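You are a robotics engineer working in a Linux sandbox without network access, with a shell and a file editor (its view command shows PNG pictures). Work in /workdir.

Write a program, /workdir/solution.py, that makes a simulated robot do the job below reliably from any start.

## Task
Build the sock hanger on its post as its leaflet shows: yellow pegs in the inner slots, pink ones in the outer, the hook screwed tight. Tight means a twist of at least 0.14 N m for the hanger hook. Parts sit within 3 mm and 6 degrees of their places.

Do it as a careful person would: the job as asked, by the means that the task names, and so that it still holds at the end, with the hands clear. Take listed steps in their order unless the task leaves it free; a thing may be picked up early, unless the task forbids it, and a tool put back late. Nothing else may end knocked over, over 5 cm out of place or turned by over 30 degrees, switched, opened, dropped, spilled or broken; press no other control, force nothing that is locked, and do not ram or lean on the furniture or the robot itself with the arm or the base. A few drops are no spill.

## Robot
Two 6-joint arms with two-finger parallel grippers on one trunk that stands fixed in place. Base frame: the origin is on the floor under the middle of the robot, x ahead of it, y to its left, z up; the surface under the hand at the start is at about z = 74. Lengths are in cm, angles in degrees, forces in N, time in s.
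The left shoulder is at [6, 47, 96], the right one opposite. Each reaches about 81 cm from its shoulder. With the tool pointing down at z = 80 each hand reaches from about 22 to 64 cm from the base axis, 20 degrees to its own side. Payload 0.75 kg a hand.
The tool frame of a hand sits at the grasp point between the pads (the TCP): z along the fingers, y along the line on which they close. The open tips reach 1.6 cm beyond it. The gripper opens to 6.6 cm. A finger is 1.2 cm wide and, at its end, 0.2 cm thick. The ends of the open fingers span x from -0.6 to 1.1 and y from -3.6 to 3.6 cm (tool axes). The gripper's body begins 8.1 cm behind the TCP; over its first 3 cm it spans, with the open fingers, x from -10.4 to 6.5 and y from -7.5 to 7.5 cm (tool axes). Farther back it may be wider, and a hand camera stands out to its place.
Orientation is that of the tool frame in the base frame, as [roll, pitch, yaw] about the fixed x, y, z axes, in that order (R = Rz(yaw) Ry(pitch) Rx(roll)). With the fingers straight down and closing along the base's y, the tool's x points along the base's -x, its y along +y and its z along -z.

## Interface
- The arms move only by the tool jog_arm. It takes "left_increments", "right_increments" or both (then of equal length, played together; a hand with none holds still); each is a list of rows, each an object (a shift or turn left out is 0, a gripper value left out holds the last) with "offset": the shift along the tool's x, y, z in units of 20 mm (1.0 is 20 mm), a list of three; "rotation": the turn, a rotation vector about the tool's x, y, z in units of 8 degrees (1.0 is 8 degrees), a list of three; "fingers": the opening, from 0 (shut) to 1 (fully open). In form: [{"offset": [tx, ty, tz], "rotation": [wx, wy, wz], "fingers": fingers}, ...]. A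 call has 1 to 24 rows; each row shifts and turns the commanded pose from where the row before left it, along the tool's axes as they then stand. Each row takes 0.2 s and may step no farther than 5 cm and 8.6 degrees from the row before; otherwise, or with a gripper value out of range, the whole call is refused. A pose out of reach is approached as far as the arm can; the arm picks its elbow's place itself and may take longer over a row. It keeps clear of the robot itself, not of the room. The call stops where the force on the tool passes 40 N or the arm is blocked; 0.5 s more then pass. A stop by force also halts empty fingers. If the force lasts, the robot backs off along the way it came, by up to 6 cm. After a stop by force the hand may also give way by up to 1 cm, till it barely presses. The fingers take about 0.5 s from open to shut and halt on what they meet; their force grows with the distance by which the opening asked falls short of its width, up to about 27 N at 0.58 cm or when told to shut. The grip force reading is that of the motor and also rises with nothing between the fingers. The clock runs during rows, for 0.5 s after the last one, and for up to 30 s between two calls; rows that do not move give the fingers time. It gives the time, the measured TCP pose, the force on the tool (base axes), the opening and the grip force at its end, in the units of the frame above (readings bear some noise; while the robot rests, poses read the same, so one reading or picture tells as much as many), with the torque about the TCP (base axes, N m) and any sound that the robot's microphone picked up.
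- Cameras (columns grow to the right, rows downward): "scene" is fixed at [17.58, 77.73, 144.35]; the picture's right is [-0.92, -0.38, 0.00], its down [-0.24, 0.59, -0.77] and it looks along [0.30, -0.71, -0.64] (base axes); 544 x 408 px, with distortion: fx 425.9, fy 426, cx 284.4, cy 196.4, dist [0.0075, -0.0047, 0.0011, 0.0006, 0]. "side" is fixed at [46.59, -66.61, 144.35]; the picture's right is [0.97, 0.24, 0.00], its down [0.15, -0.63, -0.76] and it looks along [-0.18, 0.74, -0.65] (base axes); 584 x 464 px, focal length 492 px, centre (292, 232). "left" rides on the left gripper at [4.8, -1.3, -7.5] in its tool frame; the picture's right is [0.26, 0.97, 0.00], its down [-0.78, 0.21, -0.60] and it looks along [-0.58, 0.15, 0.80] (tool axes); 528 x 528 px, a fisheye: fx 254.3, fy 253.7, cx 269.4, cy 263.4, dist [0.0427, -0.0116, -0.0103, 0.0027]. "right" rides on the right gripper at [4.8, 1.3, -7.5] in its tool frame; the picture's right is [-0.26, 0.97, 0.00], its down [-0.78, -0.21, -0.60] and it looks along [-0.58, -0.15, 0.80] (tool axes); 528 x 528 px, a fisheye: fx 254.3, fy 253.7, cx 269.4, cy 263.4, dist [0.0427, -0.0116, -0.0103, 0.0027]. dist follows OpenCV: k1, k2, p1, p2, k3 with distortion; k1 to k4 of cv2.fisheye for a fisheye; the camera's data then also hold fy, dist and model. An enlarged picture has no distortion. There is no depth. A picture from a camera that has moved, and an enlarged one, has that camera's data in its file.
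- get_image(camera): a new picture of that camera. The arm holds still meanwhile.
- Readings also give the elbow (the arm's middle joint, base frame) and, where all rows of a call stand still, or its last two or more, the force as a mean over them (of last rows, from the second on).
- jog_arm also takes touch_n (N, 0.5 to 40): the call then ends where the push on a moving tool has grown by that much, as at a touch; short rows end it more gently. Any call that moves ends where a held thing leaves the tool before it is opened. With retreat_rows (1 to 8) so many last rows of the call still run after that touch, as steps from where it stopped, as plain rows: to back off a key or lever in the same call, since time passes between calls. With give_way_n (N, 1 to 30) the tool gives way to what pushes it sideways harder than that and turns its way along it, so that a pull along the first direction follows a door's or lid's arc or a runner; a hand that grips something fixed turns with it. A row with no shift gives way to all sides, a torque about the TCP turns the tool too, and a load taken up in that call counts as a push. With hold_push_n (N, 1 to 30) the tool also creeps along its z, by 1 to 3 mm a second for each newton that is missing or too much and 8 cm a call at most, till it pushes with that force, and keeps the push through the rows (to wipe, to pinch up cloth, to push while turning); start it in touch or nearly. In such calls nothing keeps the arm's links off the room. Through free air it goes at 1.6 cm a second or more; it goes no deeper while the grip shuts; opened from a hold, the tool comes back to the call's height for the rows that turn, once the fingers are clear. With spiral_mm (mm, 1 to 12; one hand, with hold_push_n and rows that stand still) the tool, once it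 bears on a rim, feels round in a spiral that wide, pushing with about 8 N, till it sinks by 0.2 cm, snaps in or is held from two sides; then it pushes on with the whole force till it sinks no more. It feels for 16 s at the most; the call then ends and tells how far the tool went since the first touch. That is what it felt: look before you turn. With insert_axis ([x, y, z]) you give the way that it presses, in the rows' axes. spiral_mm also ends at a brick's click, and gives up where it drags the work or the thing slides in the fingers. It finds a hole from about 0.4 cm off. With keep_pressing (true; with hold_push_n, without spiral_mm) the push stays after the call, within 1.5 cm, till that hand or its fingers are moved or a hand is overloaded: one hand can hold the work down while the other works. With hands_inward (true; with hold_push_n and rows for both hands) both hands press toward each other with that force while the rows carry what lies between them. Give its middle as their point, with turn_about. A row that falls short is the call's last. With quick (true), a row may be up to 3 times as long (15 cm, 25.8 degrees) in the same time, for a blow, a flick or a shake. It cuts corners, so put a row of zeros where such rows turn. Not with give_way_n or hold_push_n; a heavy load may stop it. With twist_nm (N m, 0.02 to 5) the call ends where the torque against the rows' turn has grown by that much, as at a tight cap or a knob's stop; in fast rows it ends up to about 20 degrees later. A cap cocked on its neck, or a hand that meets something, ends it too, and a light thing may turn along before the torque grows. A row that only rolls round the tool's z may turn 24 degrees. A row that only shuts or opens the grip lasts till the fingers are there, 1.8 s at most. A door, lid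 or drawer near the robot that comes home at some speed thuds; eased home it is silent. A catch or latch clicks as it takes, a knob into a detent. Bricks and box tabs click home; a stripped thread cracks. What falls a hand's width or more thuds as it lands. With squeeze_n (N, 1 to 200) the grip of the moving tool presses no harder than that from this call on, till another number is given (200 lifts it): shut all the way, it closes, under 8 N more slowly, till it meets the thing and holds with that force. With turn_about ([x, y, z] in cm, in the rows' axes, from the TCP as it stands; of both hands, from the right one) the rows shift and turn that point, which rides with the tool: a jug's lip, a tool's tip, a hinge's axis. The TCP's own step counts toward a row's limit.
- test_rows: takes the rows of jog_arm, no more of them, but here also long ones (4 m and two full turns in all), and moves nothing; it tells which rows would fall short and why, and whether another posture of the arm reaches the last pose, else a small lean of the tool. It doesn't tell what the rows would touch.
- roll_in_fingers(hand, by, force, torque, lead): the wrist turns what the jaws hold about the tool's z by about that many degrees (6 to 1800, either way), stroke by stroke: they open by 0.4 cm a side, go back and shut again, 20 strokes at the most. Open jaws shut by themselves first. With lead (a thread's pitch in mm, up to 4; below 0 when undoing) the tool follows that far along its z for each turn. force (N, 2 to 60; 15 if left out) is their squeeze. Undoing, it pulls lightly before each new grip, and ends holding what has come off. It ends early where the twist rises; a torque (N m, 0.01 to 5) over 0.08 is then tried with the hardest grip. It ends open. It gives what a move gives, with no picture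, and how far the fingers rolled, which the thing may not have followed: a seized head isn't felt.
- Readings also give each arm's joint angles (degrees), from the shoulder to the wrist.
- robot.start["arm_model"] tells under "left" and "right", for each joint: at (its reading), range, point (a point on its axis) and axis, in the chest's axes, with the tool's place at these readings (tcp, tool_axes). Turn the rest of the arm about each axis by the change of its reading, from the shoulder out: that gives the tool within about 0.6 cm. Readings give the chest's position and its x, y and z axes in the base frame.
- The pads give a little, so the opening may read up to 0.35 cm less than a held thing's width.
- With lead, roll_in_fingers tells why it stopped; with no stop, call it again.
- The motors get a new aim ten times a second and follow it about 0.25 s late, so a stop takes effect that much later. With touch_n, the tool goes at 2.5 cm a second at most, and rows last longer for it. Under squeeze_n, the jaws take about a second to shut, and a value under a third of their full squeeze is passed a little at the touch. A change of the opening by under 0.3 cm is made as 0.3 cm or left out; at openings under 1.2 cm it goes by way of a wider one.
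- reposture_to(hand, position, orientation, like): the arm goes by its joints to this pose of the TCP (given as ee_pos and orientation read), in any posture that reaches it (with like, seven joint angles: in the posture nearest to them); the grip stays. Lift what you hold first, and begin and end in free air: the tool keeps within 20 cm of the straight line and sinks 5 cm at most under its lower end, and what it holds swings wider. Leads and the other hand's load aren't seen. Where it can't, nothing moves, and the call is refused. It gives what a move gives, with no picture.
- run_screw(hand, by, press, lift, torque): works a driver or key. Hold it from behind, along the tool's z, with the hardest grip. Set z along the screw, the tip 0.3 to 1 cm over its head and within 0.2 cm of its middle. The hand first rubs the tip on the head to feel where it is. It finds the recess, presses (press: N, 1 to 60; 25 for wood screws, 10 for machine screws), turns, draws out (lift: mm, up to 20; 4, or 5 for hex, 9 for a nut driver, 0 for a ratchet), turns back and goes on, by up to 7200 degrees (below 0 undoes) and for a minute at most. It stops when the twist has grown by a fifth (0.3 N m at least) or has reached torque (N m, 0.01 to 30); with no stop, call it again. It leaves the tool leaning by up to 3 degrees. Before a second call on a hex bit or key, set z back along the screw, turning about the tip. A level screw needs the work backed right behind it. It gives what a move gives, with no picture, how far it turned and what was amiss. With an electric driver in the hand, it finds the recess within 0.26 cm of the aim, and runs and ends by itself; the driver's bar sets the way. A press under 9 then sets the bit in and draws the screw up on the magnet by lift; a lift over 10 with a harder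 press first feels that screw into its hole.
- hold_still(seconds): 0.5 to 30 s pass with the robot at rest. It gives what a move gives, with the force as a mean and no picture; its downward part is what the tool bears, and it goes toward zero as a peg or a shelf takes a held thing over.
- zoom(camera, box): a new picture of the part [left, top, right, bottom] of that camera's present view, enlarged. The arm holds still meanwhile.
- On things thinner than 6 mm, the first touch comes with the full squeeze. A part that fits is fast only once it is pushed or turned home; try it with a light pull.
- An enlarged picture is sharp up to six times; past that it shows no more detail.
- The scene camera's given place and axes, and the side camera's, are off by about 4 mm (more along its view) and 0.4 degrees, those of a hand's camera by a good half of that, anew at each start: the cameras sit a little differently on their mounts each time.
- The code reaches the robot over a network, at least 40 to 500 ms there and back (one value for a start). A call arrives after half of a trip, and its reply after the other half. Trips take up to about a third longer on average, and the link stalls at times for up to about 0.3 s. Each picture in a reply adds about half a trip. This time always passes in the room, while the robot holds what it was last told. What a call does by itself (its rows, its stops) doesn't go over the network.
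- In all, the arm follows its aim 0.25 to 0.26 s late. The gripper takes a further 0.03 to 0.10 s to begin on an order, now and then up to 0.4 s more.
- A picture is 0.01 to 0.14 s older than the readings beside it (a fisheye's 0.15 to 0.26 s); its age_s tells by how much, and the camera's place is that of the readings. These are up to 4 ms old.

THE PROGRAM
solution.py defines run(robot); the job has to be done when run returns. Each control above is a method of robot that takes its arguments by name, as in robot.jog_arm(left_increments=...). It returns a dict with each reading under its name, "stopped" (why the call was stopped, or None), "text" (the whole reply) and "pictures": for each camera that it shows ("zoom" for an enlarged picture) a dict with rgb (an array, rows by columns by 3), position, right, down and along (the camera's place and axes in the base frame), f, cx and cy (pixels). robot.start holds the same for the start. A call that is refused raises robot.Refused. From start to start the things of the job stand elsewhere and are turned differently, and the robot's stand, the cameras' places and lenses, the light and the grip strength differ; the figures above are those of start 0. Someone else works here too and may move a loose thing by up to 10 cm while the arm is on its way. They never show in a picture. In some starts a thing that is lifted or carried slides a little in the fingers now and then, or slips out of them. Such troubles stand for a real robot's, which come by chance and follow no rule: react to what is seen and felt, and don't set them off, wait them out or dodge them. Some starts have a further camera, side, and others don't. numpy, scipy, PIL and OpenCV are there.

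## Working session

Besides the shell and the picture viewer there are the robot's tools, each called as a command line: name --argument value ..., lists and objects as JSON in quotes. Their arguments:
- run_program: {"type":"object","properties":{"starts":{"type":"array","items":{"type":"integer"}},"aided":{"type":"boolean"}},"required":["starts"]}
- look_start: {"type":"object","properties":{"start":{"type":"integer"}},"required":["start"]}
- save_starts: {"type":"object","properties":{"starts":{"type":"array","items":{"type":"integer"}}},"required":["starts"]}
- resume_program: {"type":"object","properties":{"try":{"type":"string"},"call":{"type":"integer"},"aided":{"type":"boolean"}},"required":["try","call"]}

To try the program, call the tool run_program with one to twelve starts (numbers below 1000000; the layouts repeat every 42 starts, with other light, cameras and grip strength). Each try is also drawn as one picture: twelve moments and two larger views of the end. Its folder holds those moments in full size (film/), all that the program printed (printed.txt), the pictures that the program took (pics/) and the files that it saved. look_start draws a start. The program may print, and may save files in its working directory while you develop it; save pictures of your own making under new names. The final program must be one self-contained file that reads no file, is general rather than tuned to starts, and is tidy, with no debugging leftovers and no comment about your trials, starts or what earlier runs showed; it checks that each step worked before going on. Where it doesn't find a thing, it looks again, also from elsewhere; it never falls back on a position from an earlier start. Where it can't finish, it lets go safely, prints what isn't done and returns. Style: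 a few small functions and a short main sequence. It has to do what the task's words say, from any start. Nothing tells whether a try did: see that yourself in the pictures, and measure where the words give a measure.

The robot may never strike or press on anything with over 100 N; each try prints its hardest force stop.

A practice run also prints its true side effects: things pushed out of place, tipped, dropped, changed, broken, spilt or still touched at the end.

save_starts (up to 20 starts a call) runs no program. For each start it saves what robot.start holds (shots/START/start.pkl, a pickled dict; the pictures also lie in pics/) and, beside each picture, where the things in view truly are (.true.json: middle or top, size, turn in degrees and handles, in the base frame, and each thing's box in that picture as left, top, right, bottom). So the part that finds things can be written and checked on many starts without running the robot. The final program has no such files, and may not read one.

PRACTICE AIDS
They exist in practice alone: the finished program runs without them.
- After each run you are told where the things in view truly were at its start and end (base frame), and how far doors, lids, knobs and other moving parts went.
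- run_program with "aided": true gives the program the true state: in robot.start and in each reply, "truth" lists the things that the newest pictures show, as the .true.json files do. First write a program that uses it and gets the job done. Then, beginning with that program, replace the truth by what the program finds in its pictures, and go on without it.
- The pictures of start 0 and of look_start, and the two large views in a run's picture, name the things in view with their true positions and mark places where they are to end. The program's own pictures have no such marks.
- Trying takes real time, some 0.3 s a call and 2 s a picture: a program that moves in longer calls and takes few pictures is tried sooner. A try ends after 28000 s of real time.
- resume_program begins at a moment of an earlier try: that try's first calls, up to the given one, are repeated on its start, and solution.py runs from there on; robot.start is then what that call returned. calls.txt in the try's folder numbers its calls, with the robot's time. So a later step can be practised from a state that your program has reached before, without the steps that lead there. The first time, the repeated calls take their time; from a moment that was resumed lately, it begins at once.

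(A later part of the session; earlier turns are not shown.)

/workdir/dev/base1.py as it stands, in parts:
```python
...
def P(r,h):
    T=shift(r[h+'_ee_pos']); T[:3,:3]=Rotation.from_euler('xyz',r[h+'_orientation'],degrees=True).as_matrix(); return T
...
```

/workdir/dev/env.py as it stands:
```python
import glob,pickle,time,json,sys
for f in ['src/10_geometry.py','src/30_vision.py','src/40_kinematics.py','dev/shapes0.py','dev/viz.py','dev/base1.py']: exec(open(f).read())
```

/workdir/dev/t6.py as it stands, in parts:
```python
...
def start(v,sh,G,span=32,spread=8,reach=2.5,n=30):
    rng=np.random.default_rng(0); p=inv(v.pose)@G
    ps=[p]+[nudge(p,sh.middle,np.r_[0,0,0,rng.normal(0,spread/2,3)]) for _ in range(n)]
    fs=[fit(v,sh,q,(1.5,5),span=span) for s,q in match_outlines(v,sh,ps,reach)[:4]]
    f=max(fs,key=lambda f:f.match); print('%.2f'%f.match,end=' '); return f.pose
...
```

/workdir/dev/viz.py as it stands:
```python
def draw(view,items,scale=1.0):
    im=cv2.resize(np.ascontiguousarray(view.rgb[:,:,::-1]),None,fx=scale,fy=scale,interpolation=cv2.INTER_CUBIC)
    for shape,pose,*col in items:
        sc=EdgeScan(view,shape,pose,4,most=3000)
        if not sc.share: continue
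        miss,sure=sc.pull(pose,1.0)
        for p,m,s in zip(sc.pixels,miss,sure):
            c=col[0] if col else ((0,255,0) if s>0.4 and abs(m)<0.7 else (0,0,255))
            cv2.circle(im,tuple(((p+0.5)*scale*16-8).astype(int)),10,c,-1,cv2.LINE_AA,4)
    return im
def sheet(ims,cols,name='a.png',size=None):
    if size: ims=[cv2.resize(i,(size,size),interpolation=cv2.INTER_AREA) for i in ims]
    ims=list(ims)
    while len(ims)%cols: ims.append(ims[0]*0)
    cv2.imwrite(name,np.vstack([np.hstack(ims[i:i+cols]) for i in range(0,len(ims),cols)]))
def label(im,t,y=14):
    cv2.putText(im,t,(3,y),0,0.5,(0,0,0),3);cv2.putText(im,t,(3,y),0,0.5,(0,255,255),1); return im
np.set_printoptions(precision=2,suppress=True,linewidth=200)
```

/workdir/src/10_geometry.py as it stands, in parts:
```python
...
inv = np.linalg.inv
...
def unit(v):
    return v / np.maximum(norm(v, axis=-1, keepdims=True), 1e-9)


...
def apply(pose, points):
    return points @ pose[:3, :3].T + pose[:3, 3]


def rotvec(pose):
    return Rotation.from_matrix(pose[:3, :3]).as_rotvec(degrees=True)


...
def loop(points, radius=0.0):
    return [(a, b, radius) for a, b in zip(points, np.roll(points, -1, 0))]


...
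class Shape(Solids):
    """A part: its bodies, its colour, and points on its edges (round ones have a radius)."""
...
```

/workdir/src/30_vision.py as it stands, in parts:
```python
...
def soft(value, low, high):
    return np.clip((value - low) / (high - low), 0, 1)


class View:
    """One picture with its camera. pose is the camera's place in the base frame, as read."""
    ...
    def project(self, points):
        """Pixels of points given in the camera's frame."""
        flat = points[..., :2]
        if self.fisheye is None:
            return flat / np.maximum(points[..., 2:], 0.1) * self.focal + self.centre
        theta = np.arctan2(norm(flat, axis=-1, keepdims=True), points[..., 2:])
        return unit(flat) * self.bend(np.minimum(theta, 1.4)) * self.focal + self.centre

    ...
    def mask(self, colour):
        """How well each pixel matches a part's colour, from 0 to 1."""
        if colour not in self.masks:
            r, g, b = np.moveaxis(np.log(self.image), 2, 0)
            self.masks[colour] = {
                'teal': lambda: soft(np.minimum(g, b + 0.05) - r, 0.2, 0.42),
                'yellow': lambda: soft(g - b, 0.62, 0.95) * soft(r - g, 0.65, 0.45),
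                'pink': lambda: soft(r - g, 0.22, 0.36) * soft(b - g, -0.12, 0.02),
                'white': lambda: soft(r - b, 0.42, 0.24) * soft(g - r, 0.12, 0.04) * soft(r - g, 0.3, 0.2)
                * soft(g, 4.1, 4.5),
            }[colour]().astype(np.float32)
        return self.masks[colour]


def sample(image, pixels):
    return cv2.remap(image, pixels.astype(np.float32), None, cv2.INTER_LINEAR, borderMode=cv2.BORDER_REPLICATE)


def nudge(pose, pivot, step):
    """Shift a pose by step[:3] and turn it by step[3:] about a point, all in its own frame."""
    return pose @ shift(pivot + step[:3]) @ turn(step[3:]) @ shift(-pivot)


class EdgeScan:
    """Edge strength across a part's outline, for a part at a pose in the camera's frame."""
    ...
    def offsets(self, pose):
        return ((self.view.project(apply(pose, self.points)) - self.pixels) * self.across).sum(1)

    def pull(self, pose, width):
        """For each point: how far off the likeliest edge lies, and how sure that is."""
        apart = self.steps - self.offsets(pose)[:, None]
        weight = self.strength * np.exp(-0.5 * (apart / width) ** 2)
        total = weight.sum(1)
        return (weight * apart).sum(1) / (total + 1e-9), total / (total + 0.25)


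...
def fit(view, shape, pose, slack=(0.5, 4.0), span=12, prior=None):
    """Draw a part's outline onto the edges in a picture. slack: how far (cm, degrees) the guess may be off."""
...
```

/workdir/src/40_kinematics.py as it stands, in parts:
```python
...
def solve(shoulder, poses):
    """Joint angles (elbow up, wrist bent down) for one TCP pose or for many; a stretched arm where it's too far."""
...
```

View /workdir/a.png

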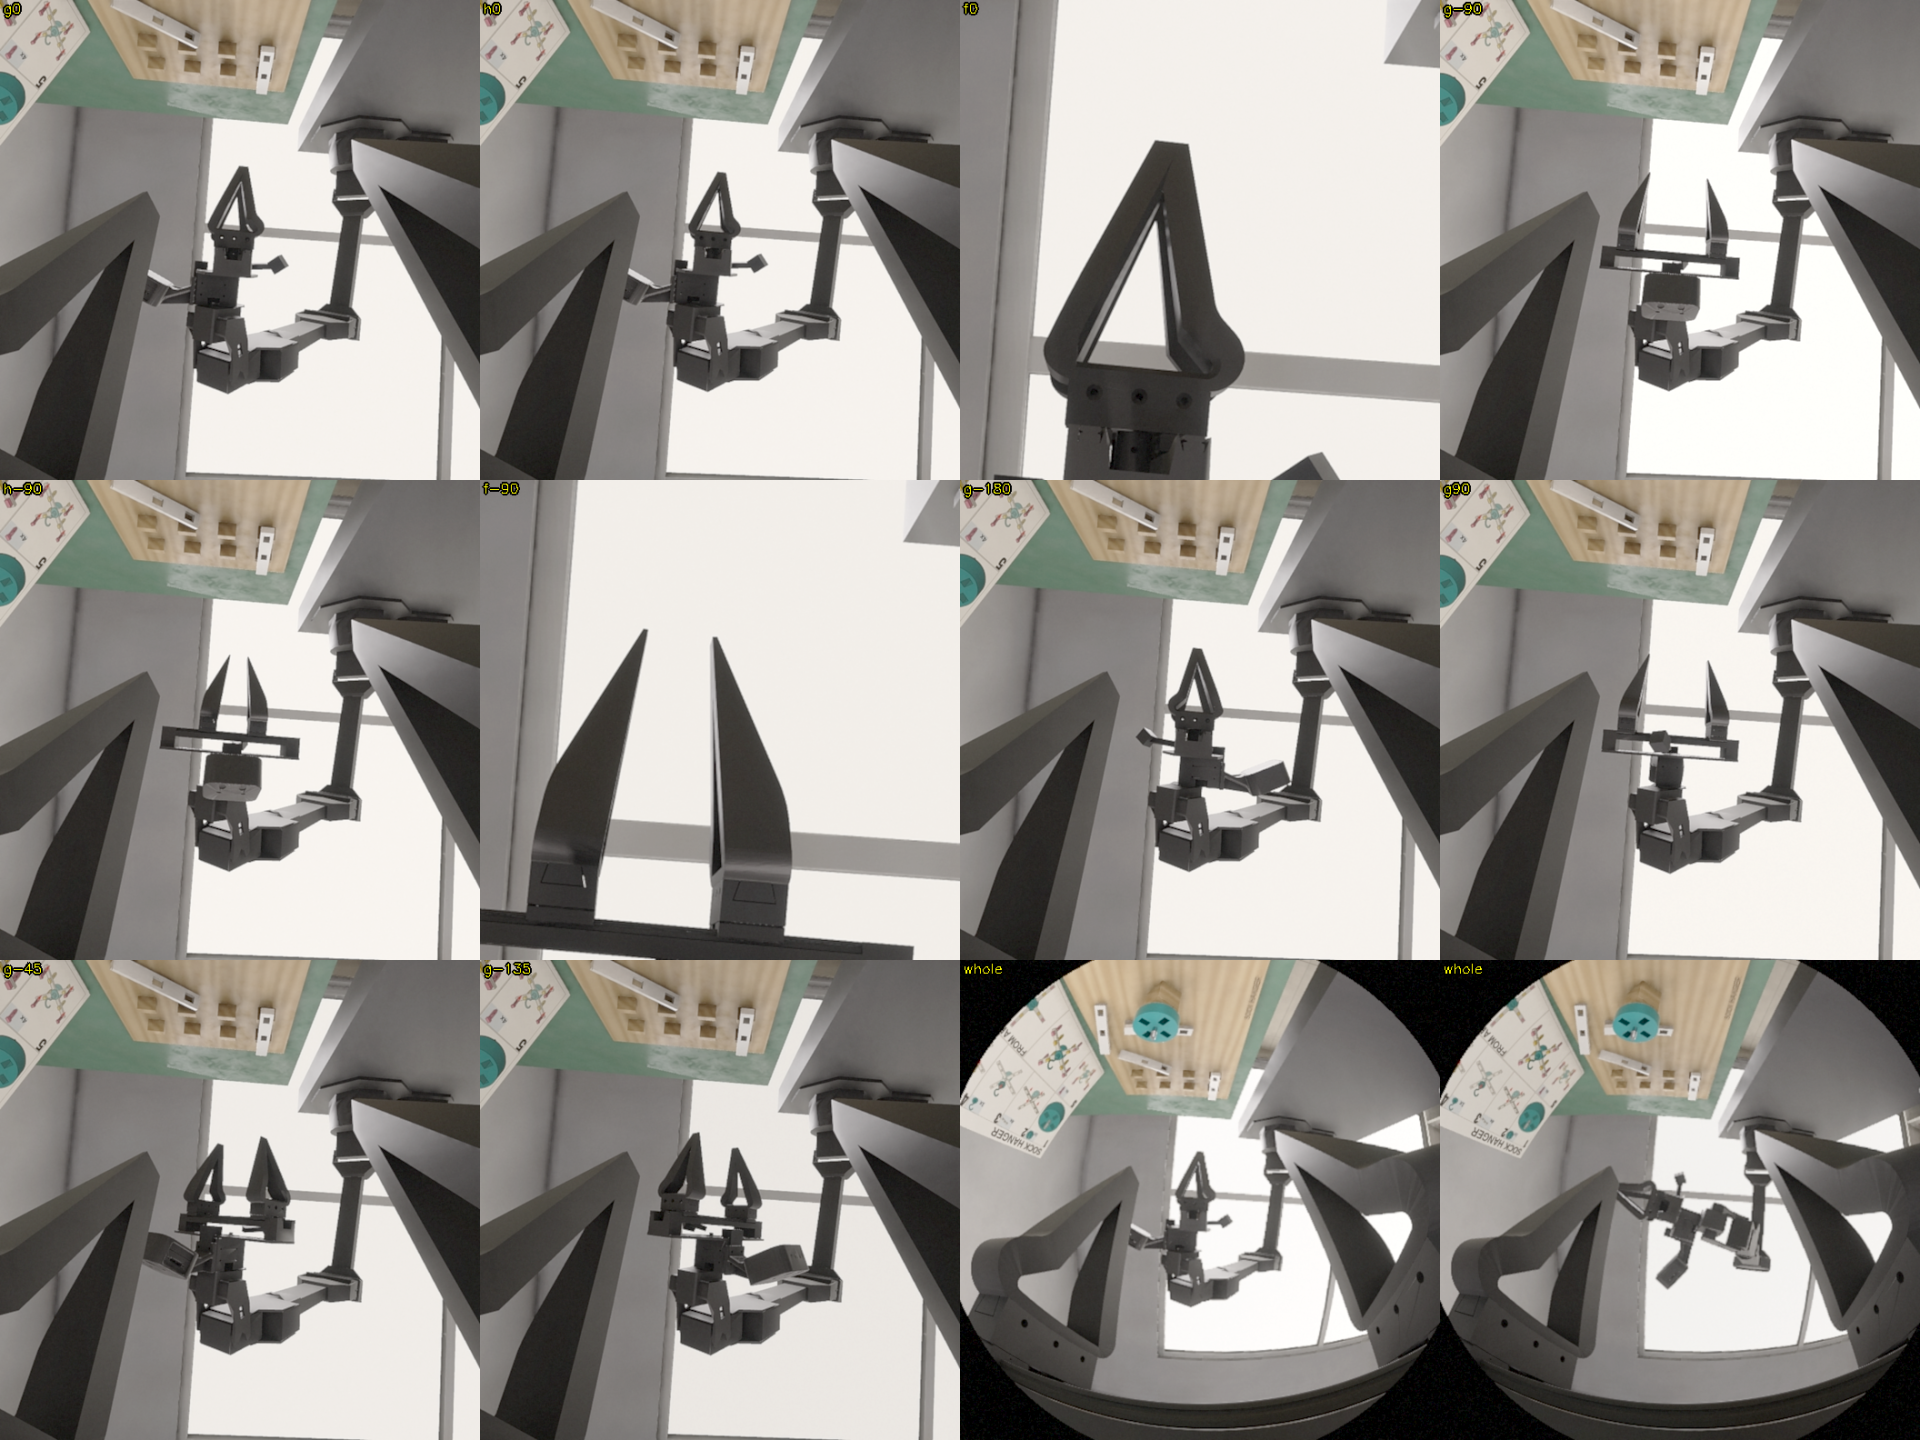

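View /workdir/b.png

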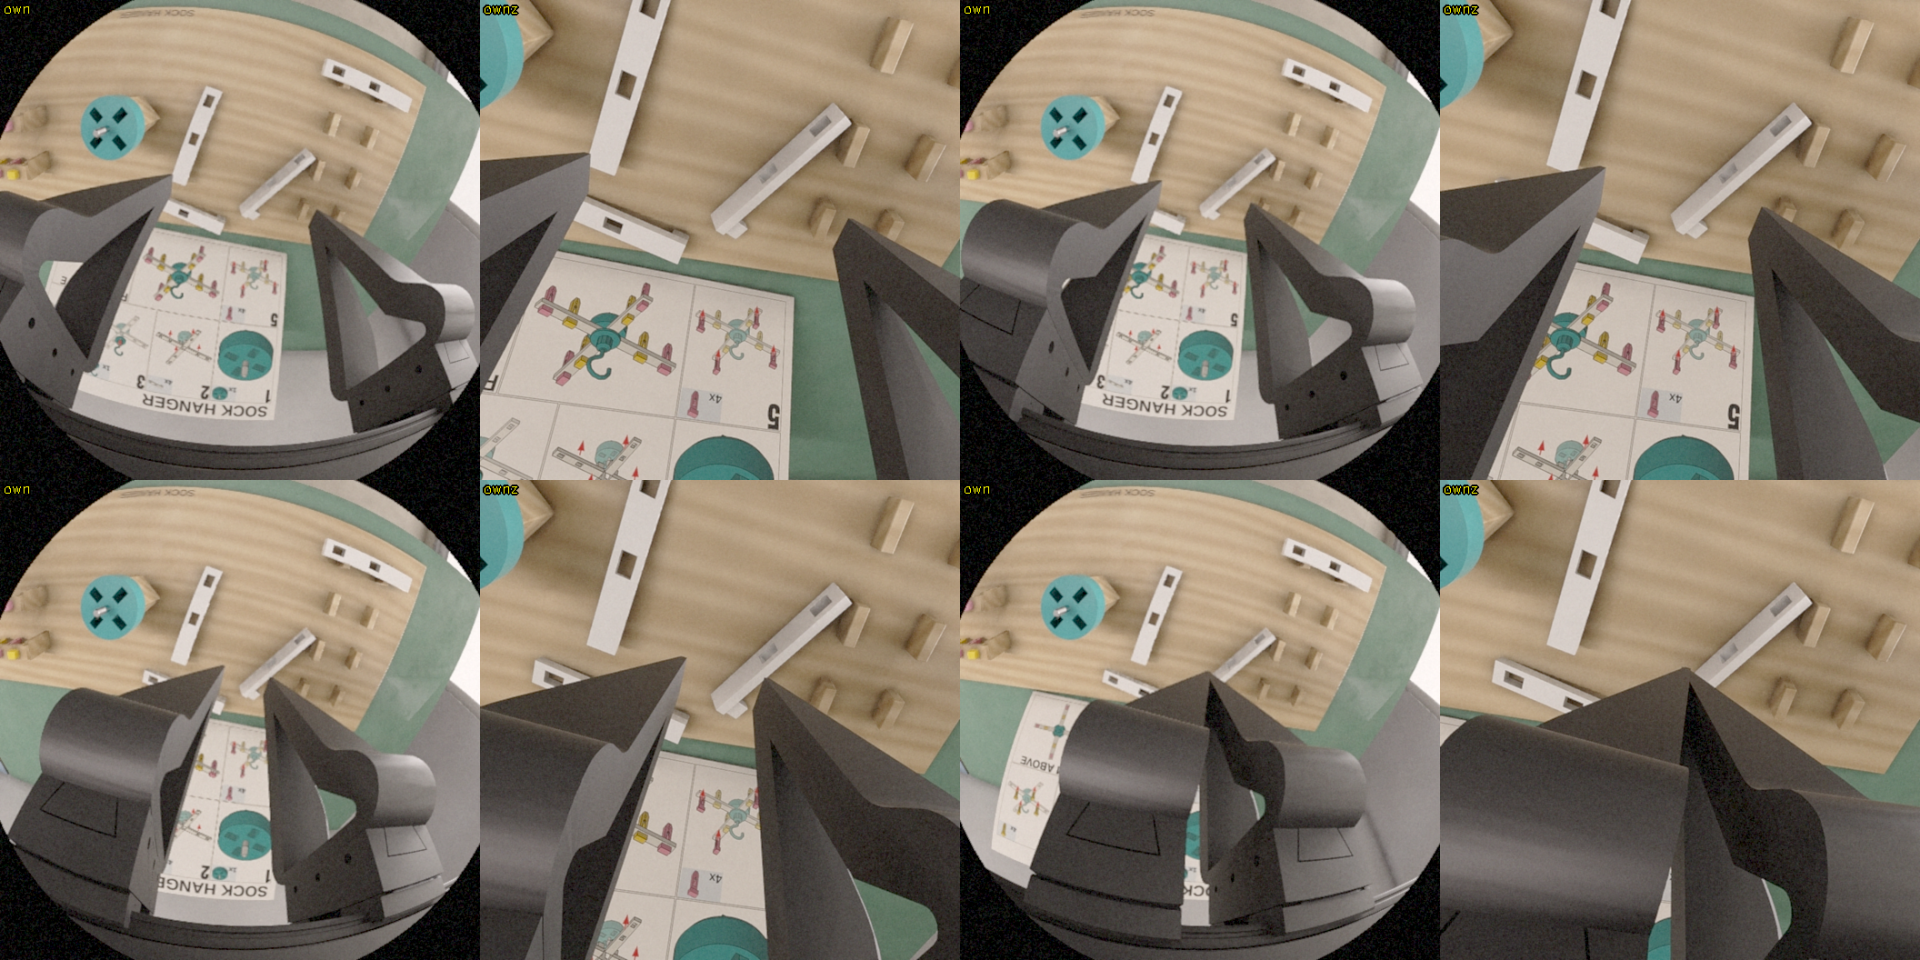

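```bash
cd /workdir && cat > dev/t7.py <<'E'
exec(open('dev/env.py').read())
ps=pickle.load(open('runs/011_start0/pics.pkl','rb'))
g=lambda im:(255*(im/255.)**0.5).astype(np.uint8)
def rect_view(p,axis,off,lo,hi,zlo,zhi,s):
    v=View(p['pic']); T=inv(v.pose)@P(p['r'],'left')
    a,z=np.meshgrid(np.arange(lo,hi,1/s),np.arange(zlo,zhi,1/s))
    pts=np.dstack([a,0*a+off,z]) if axis==0 else np.dstack([0*a+off,a,z])
    im=g(np.ascontiguousarray(sample(v.rgb,v.project(apply(T,pts)))[:,:,::-1]))
    for k in range(lo,hi):
        x=int((k-lo)*s); im[:,x]=im[:,x]*0.6+np.array([255,0,0] if k%5 else [0,0,255])*0.4
        if k%2==0: cv2.putText(im,str(k),(x+2,12),0,0.4,(0,0,0),1)
    for k in range(zlo,zhi):
        y=int((k-zlo)*s); im[y]=im[y]*0.6+np.array([255,0,0] if k%5 else [0,0,255])*0.4
        if k%2==0: cv2.putText(im,str(k),(2,y+12),0,0.4,(0,0,0),1)
    return im
T={p['tag']:p for p in ps}
cv2.imwrite('a.png',np.hstack([rect_view(T['g0'],0,0,-14,10,-27,5,28),rect_view(T['g-180'],0,0,-14,10,-27,5,28),rect_view(T['g90'],1,0,-10,10,-27,5,28)]))
cv2.imwrite('b.png',np.hstack([rect_view(T['f0'],0,-1.2,-5,6,-10,4,70),rect_view(T['f-90'],1,0,-6,6,-10,4,70)]))
E
python dev/t7.py
```

```text
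(no output)
```

View /workdir/a.png

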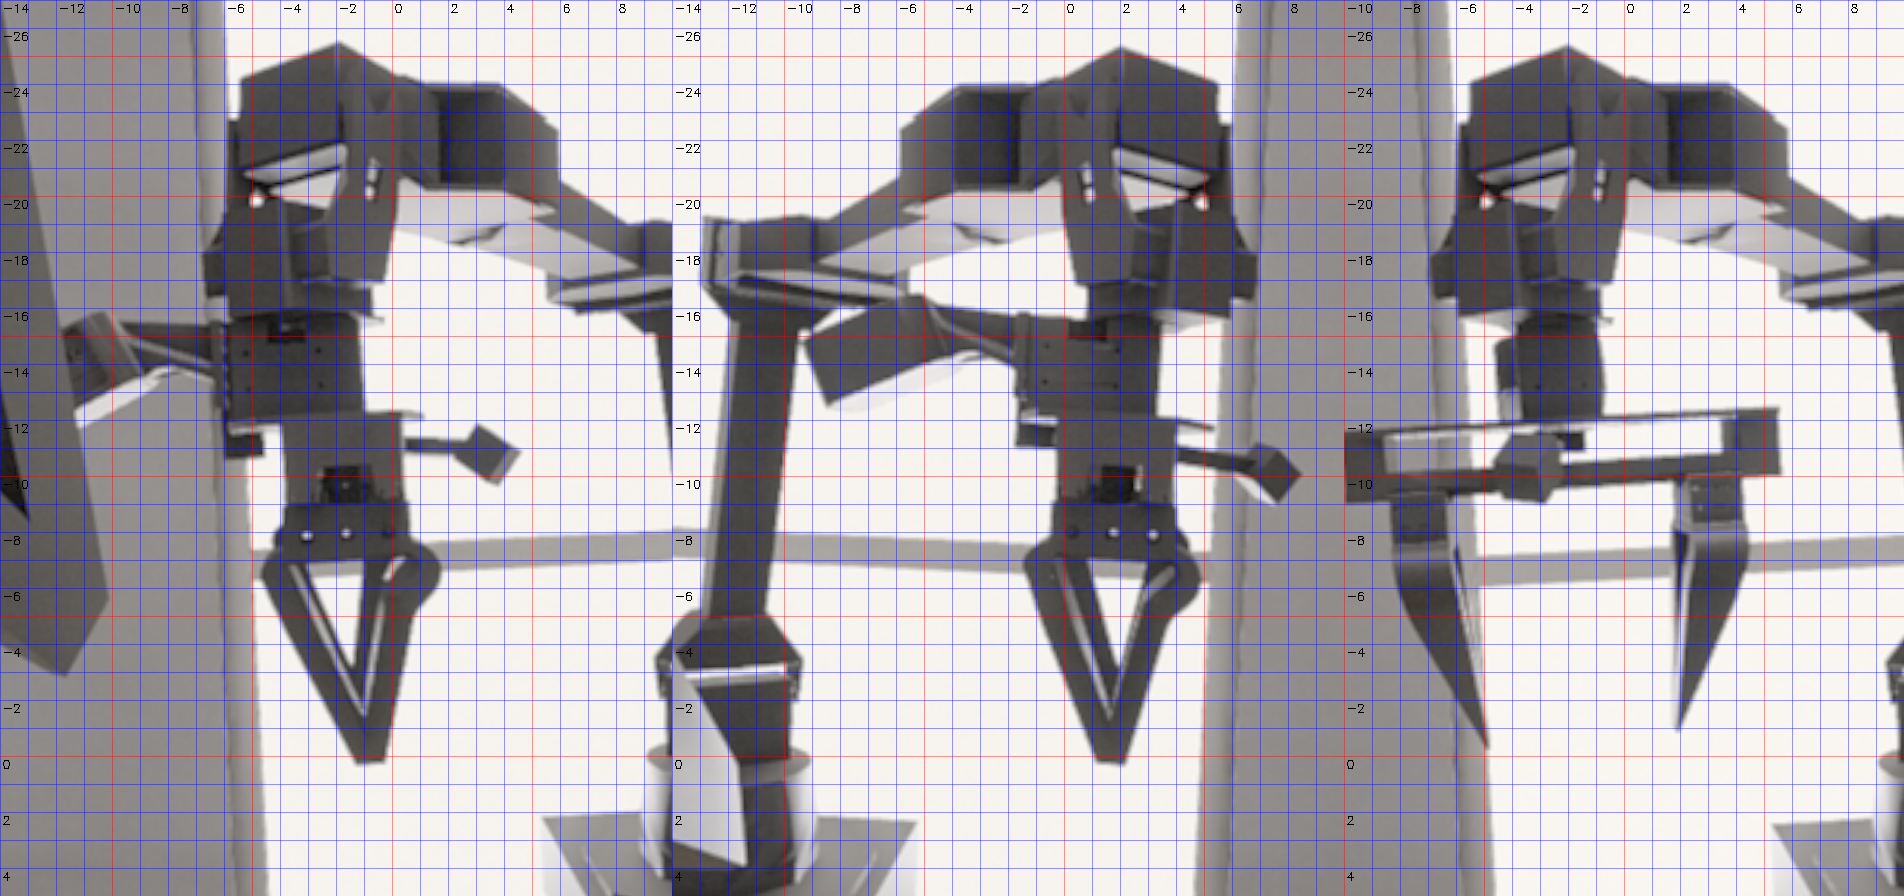

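View /workdir/b.png

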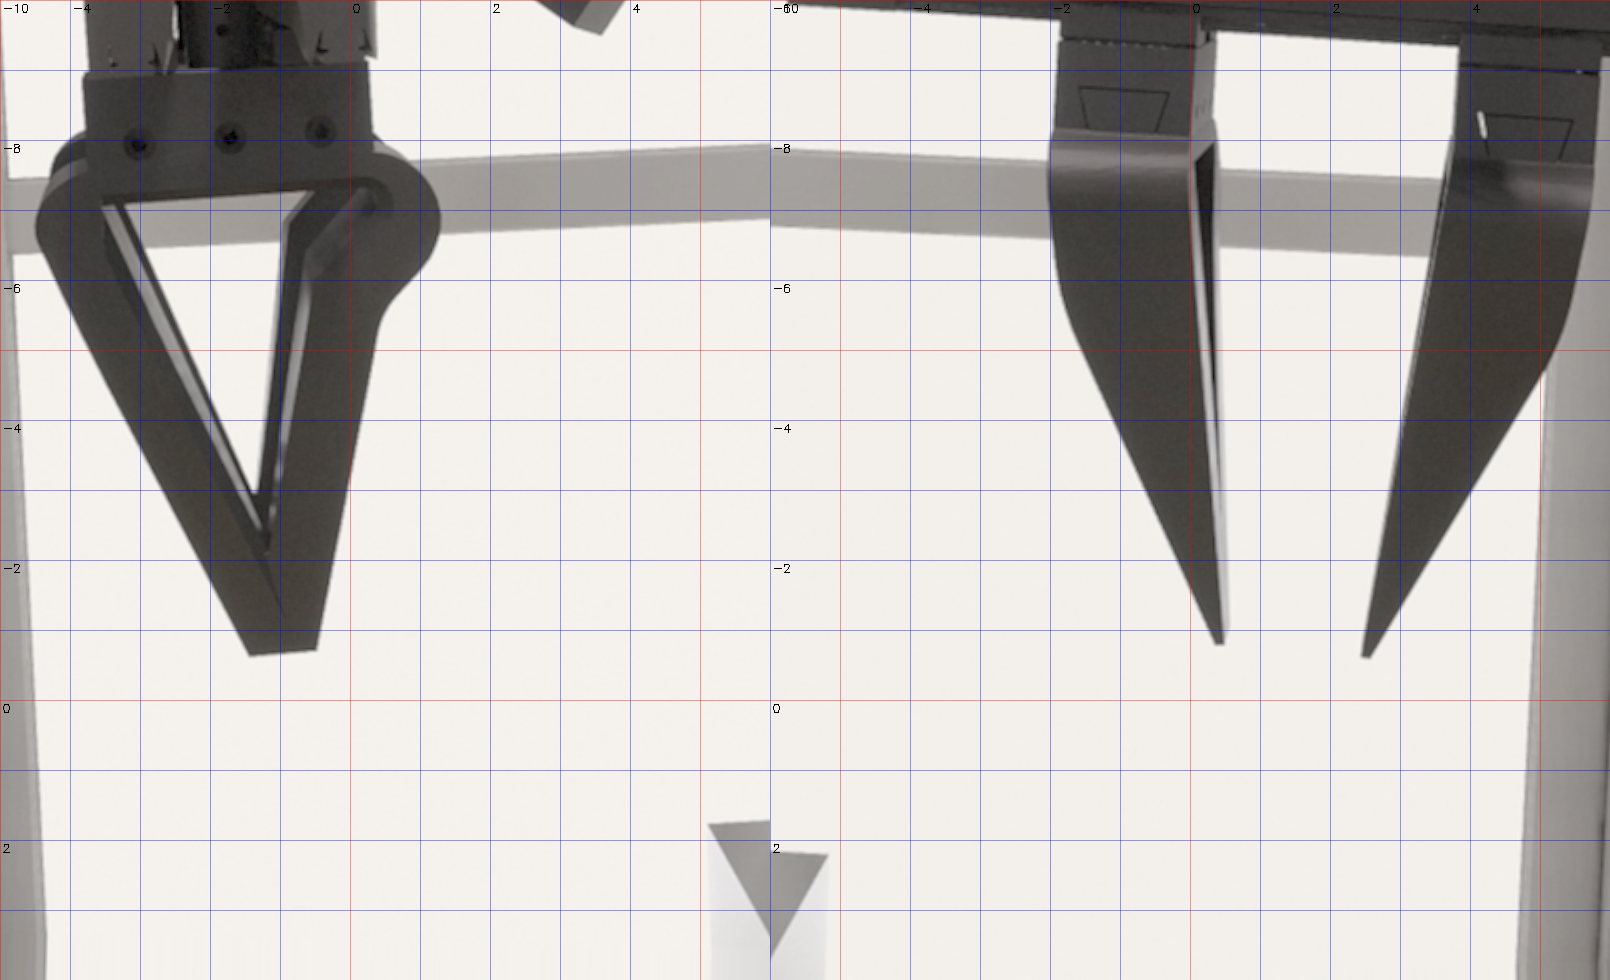

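```bash
cd /workdir && cat >> dev/shapes0.py <<'E'
FINP=dict(ta=-0.17,tb=0.84,tt=0.14,ma=-2.25,mb=1.97,mi=0.55,mo=2.4,mi2=0.55)
def finger_shape(ta,tb,tt,ma,mb,mi,mo,mi2,w=6.6,spacing=0.1):
    bodies=[];edges=[]
    for s in(1,-1):
        tip=np.array([[ta,0,1.6],[tb,0,1.6],[tb,tt,1.6],[ta,tt,1.6]]); mid=np.array([[ma,mi2,-3.1],[mb,mi,-3.1],[mb,mo,-3.1],[ma,mo,-3.1]])
        tip,mid=[(p+[0,w/2,0])*[1,s,1] for p in(tip,mid)]
        bodies.append(np.vstack([tip,mid])); edges+=loop(tip)+[(a,a+0.7*(b-a),0) for a,b in zip(tip,mid)]
    return Shape('grey',bodies,edges,spacing)
E
python - <<'E'
s=open('/workdir/src/30_vision.py').read()
s=s.replace("""                * soft(g, 4.1, 4.5),
""","""                * soft(g, 4.1, 4.5),
                'grey': lambda: soft(r - b, 0.42, 0.24) * soft(g - r, 0.12, 0.04),
""")
open('/workdir/src/30_vision.py','w').write(s)
E
cat > dev/t8.py <<'E'
exec(open('dev/env.py').read())
exec(open('dev/t1.py').read().split("if __name__")[0].split('\n',1)[1])
ps=[p for p in pickle.load(open('runs/011_start0/pics.pkl','rb')) if p['tag']=='ownz'][:1]
for st in(0,3,11): ps+=[l for l in pickle.load(open(f'runs/009_start{st}/log.pkl','rb')) if l['tag']=='fingers']
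print([(p['hand'],p['r'][p['hand']+'_grip_width']) for p in ps])
ims=[]
for p in ps:
    h=p['hand']; v=View(p['pic']); sh=finger_shape(**FINP,w=p['r'][h+'_grip_width']); T=inv(v.pose)@P(p['r'],h)
    f=fit(v,sh,T,(0.4,0.3),span=48); print(h,'%.2f %.2f'%(f.share,f.match),(inv(T)@f.pose)[:3,3],rotvec(inv(T)@f.pose))
    ims.append(draw(v,[(sh,f.pose)]))
sheet(ims[:12],4,size=480)
E
python dev/t8.py
```

```text
[('left', 6.61), ('left', 6.61), ('right', 6.61), ('left', 6.6), ('right', 6.6), ('left', 6.59), ('right', 6.59)]
left 0.91 0.30 [-0.09 -0.07 -0.24] [-0.1   0.05  0.25]
left 0.94 0.27 [-0.46  0.29  0.73] [ 0.18  0.04 -0.1 ]
right 0.87 0.33 [ 0.01 -0.03 -0.17] [ 0.09  0.1  -0.09]
left 0.86 0.34 [ 0.15 -0.02 -0.35] [-0.02  0.07 -0.05]
right 0.88 0.29 [ 0.13  0.21 -0.23] [ 0.18  0.12 -0.33]
left 0.88 0.31 [ 0.04 -0.13 -0.07] [-0.08 -0.02  0.21]
right 0.90 0.30 [-0.29  0.05 -0.01] [ 0.12  0.08 -0.21]
```

View /workdir/a.png

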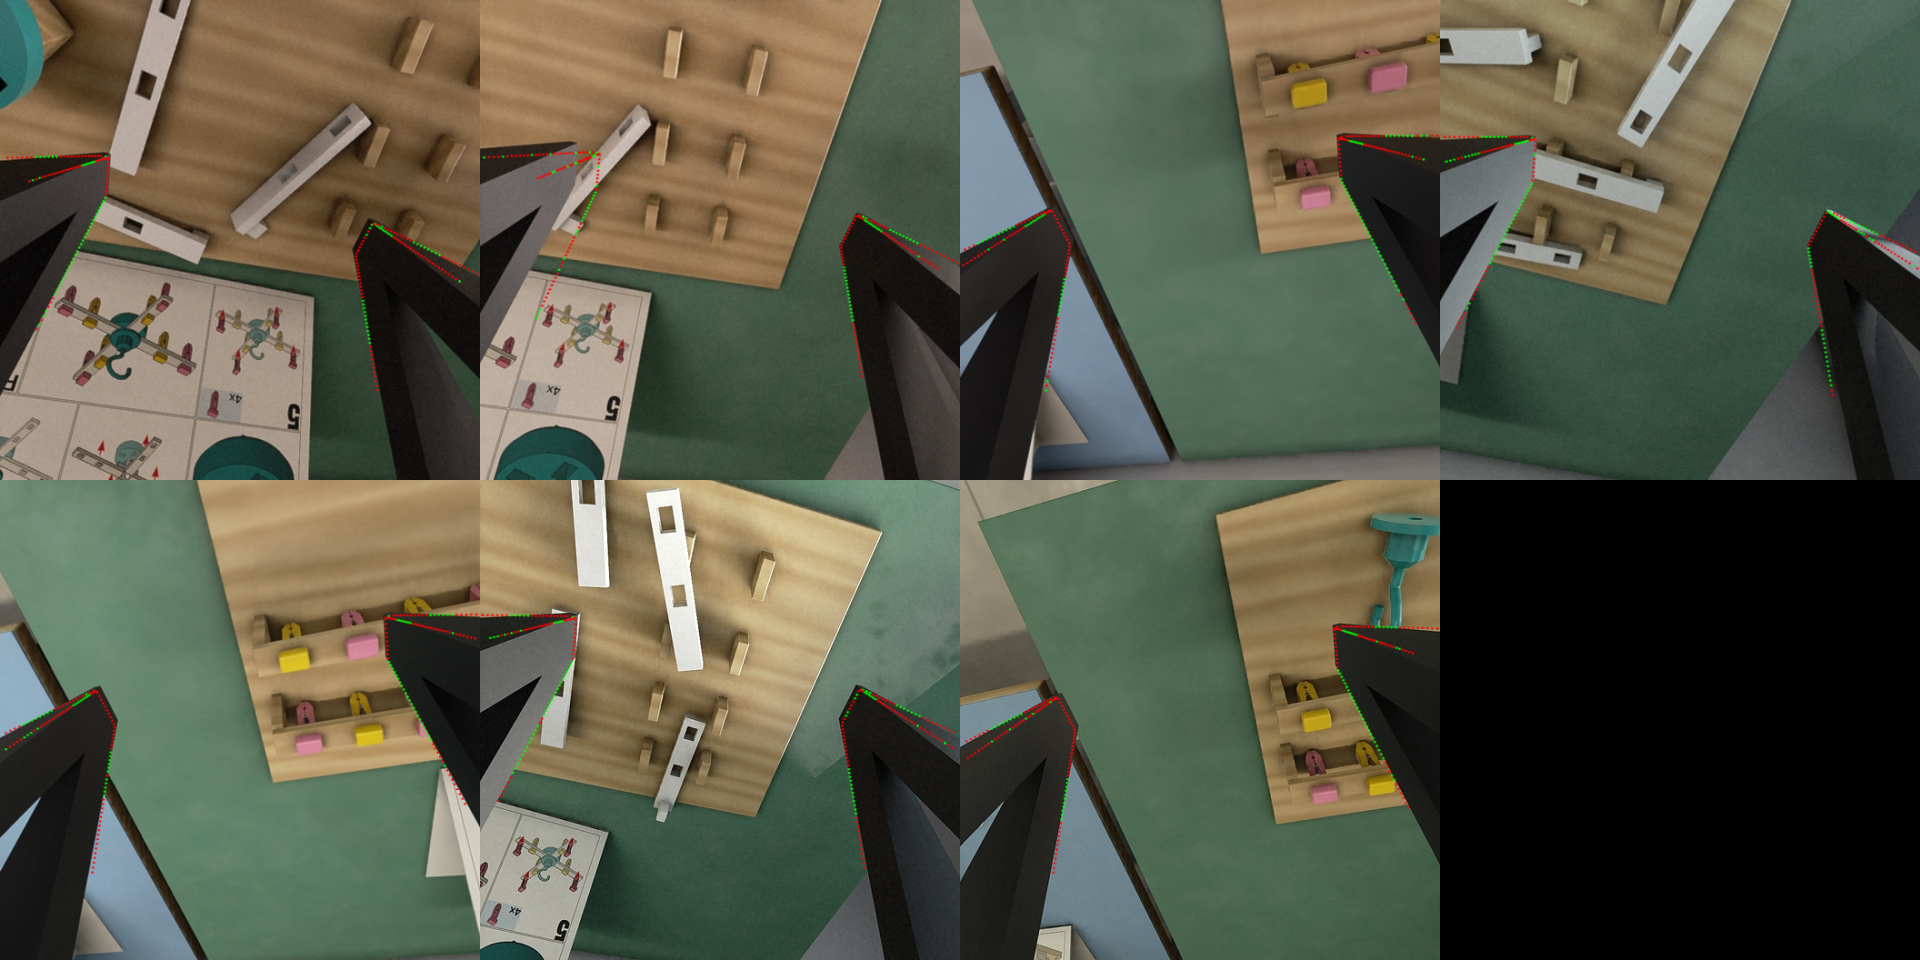

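```bash
cd /workdir && cat > dev/t8.py <<'E'
exec(open('dev/env.py').read())
def refit(make,P,views,poses,free,rounds=3,slack=(2,10),priors=None,damp=100.):
    for it in range(rounds):
        sh=make(**P)
        for i,v in enumerate(views):
            f=fit(v,sh,poses[i],span=8 if it<rounds/2 else 5,slack=slack,prior=priors and priors[i]); poses[i]=f.pose
        H=np.zeros((len(free),)*2); g=np.zeros(len(free))
        shs=[make(**{**P,k:P[k]+1e-4}) for k in free]
        if any(len(s.points)!=len(sh.points) for s in shs): P[free[0]]+=3e-4; shs=[s if len(s.points)==len(sh.points) else sh for s in shs]
        for v,pose in zip(views,poses):
            eye=inv(pose)[:3,3]; pts=lambda s:s.points+s.radii*unit(np.cross(s.tangents,eye-s.points))
            sc=EdgeScan(v,sh,pose,12,most=5000); allp=pts(sh)
            idx=np.array([np.argmin(((allp-p)**2).sum(1)) for p in sc.points])
            miss,sure=sc.pull(pose,4.0 if it<rounds/2 else 1.5)
            Jp=np.column_stack([sc.offsets(nudge(pose,sh.middle,0.01*e))/0.01 for e in np.eye(6)[:3 if slack[1]<1 else 6]])
            Js=np.column_stack([((v.project(apply(pose,pts(s)[idx]))-sc.pixels)*sc.across).sum(1)/1e-4 for s in shs]); Js[abs(Js)>2000]=0
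            w=np.sqrt(sure)[:,None]; Jp*=w;Js*=w;r=miss*w[:,0]
            Q,_=np.linalg.qr(Jp); Js-=Q@(Q.T@Js); r-=Q@(Q.T@r)
            H+=Js.T@Js; g+=Js.T@r
        d=np.linalg.solve(H+np.diag([damp if abs(P[k])<20 and k!='ph' else 0.3 for k in free]),g)*1.3
        for k,x in zip(free,d): P[k]=float(P[k]+x)
    print({k:round(x,3) for k,x in P.items()}); return make(**P)
if __name__=='__main__':
  ps=[p for p in pickle.load(open('runs/011_start0/pics.pkl','rb')) if p['tag']=='ownz'][:1]
  for st in(0,3,11): ps+=[l for l in pickle.load(open(f'runs/009_start{st}/log.pkl','rb')) if l['tag']=='fingers']
  del ps[1]
  views=[View(p['pic']) for p in ps]; Ts=[inv(v.pose)@P(p['r'],p['hand']) for v,p in zip(views,ps)]
  sh=finger_shape(**FINP); poses=[fit(v,sh,T,(0.4,0.1),span=48).pose for v,T in zip(views,Ts)]
  sh=refit(finger_shape,FINP,views,poses,['tb','tt','ma','mb','mo'],24,(1,0.2),Ts,damp=30)
  ims=[]
  for v,T,p in zip(views,Ts,poses):
    f=fit(v,sh,T,(0.4,0.25),span=48); print('%.2f %.2f'%(f.share,f.match),(inv(T)@f.pose)[:3,3],rotvec(inv(T)@f.pose))
    ims.append(draw(v,[(sh,f.pose)],1.2))
  sheet(ims,3)
  out={'left':[],'right':[]}
  for f in sorted(glob.glob('shots/*/start.pkl')):
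    s=pickle.load(open(f,'rb'))
    for h in out:
        v=View(s['pictures'][h]); T=inv(v.pose)@P(s,h); f=fit(v,sh,T,(0.4,0.1),span=24); out[h].append([*(inv(T)@f.pose)[:3,3],f.match])
  for h in out: o=np.array(out[h]); print(h,np.median(o,0),o.std(0),o.min(0),o.max(0))
E
python dev/t8.py
```

```text
{'ta': -0.17, 'tb': 0.844, 'tt': 0.146, 'ma': -2.016, 'mb': 1.714, 'mi': 0.55, 'mo': 2.45, 'mi2': 0.55}
0.93 0.76 [-0.11 -0.08  0.04] [-0.03  0.01  0.11]
0.89 0.74 [-0.   -0.03  0.06] [-0.12 -0.05 -0.03]
0.87 0.70 [ 0.16 -0.   -0.26] [ 0.01 -0.08  0.04]
0.89 0.78 [0.12 0.21 0.01] [ 0.05  0.03 -0.17]
0.90 0.77 [-0.   -0.12  0.23] [-0.07  0.05  0.16]
0.91 0.75 [-0.33  0.06  0.28] [ 0.   -0.02 -0.06]
left [-0.01 -0.04  0.    0.75] [0.17 0.14 0.21 0.03] [-0.4  -0.33 -0.46  0.67] [0.31 0.29 0.35 0.8 ]
right [ 0.07  0.02 -0.05  0.72] [0.22 0.17 0.28 0.07] [-0.37 -0.31 -0.73  0.4 ] [0.66 0.39 0.51 0.79]
```

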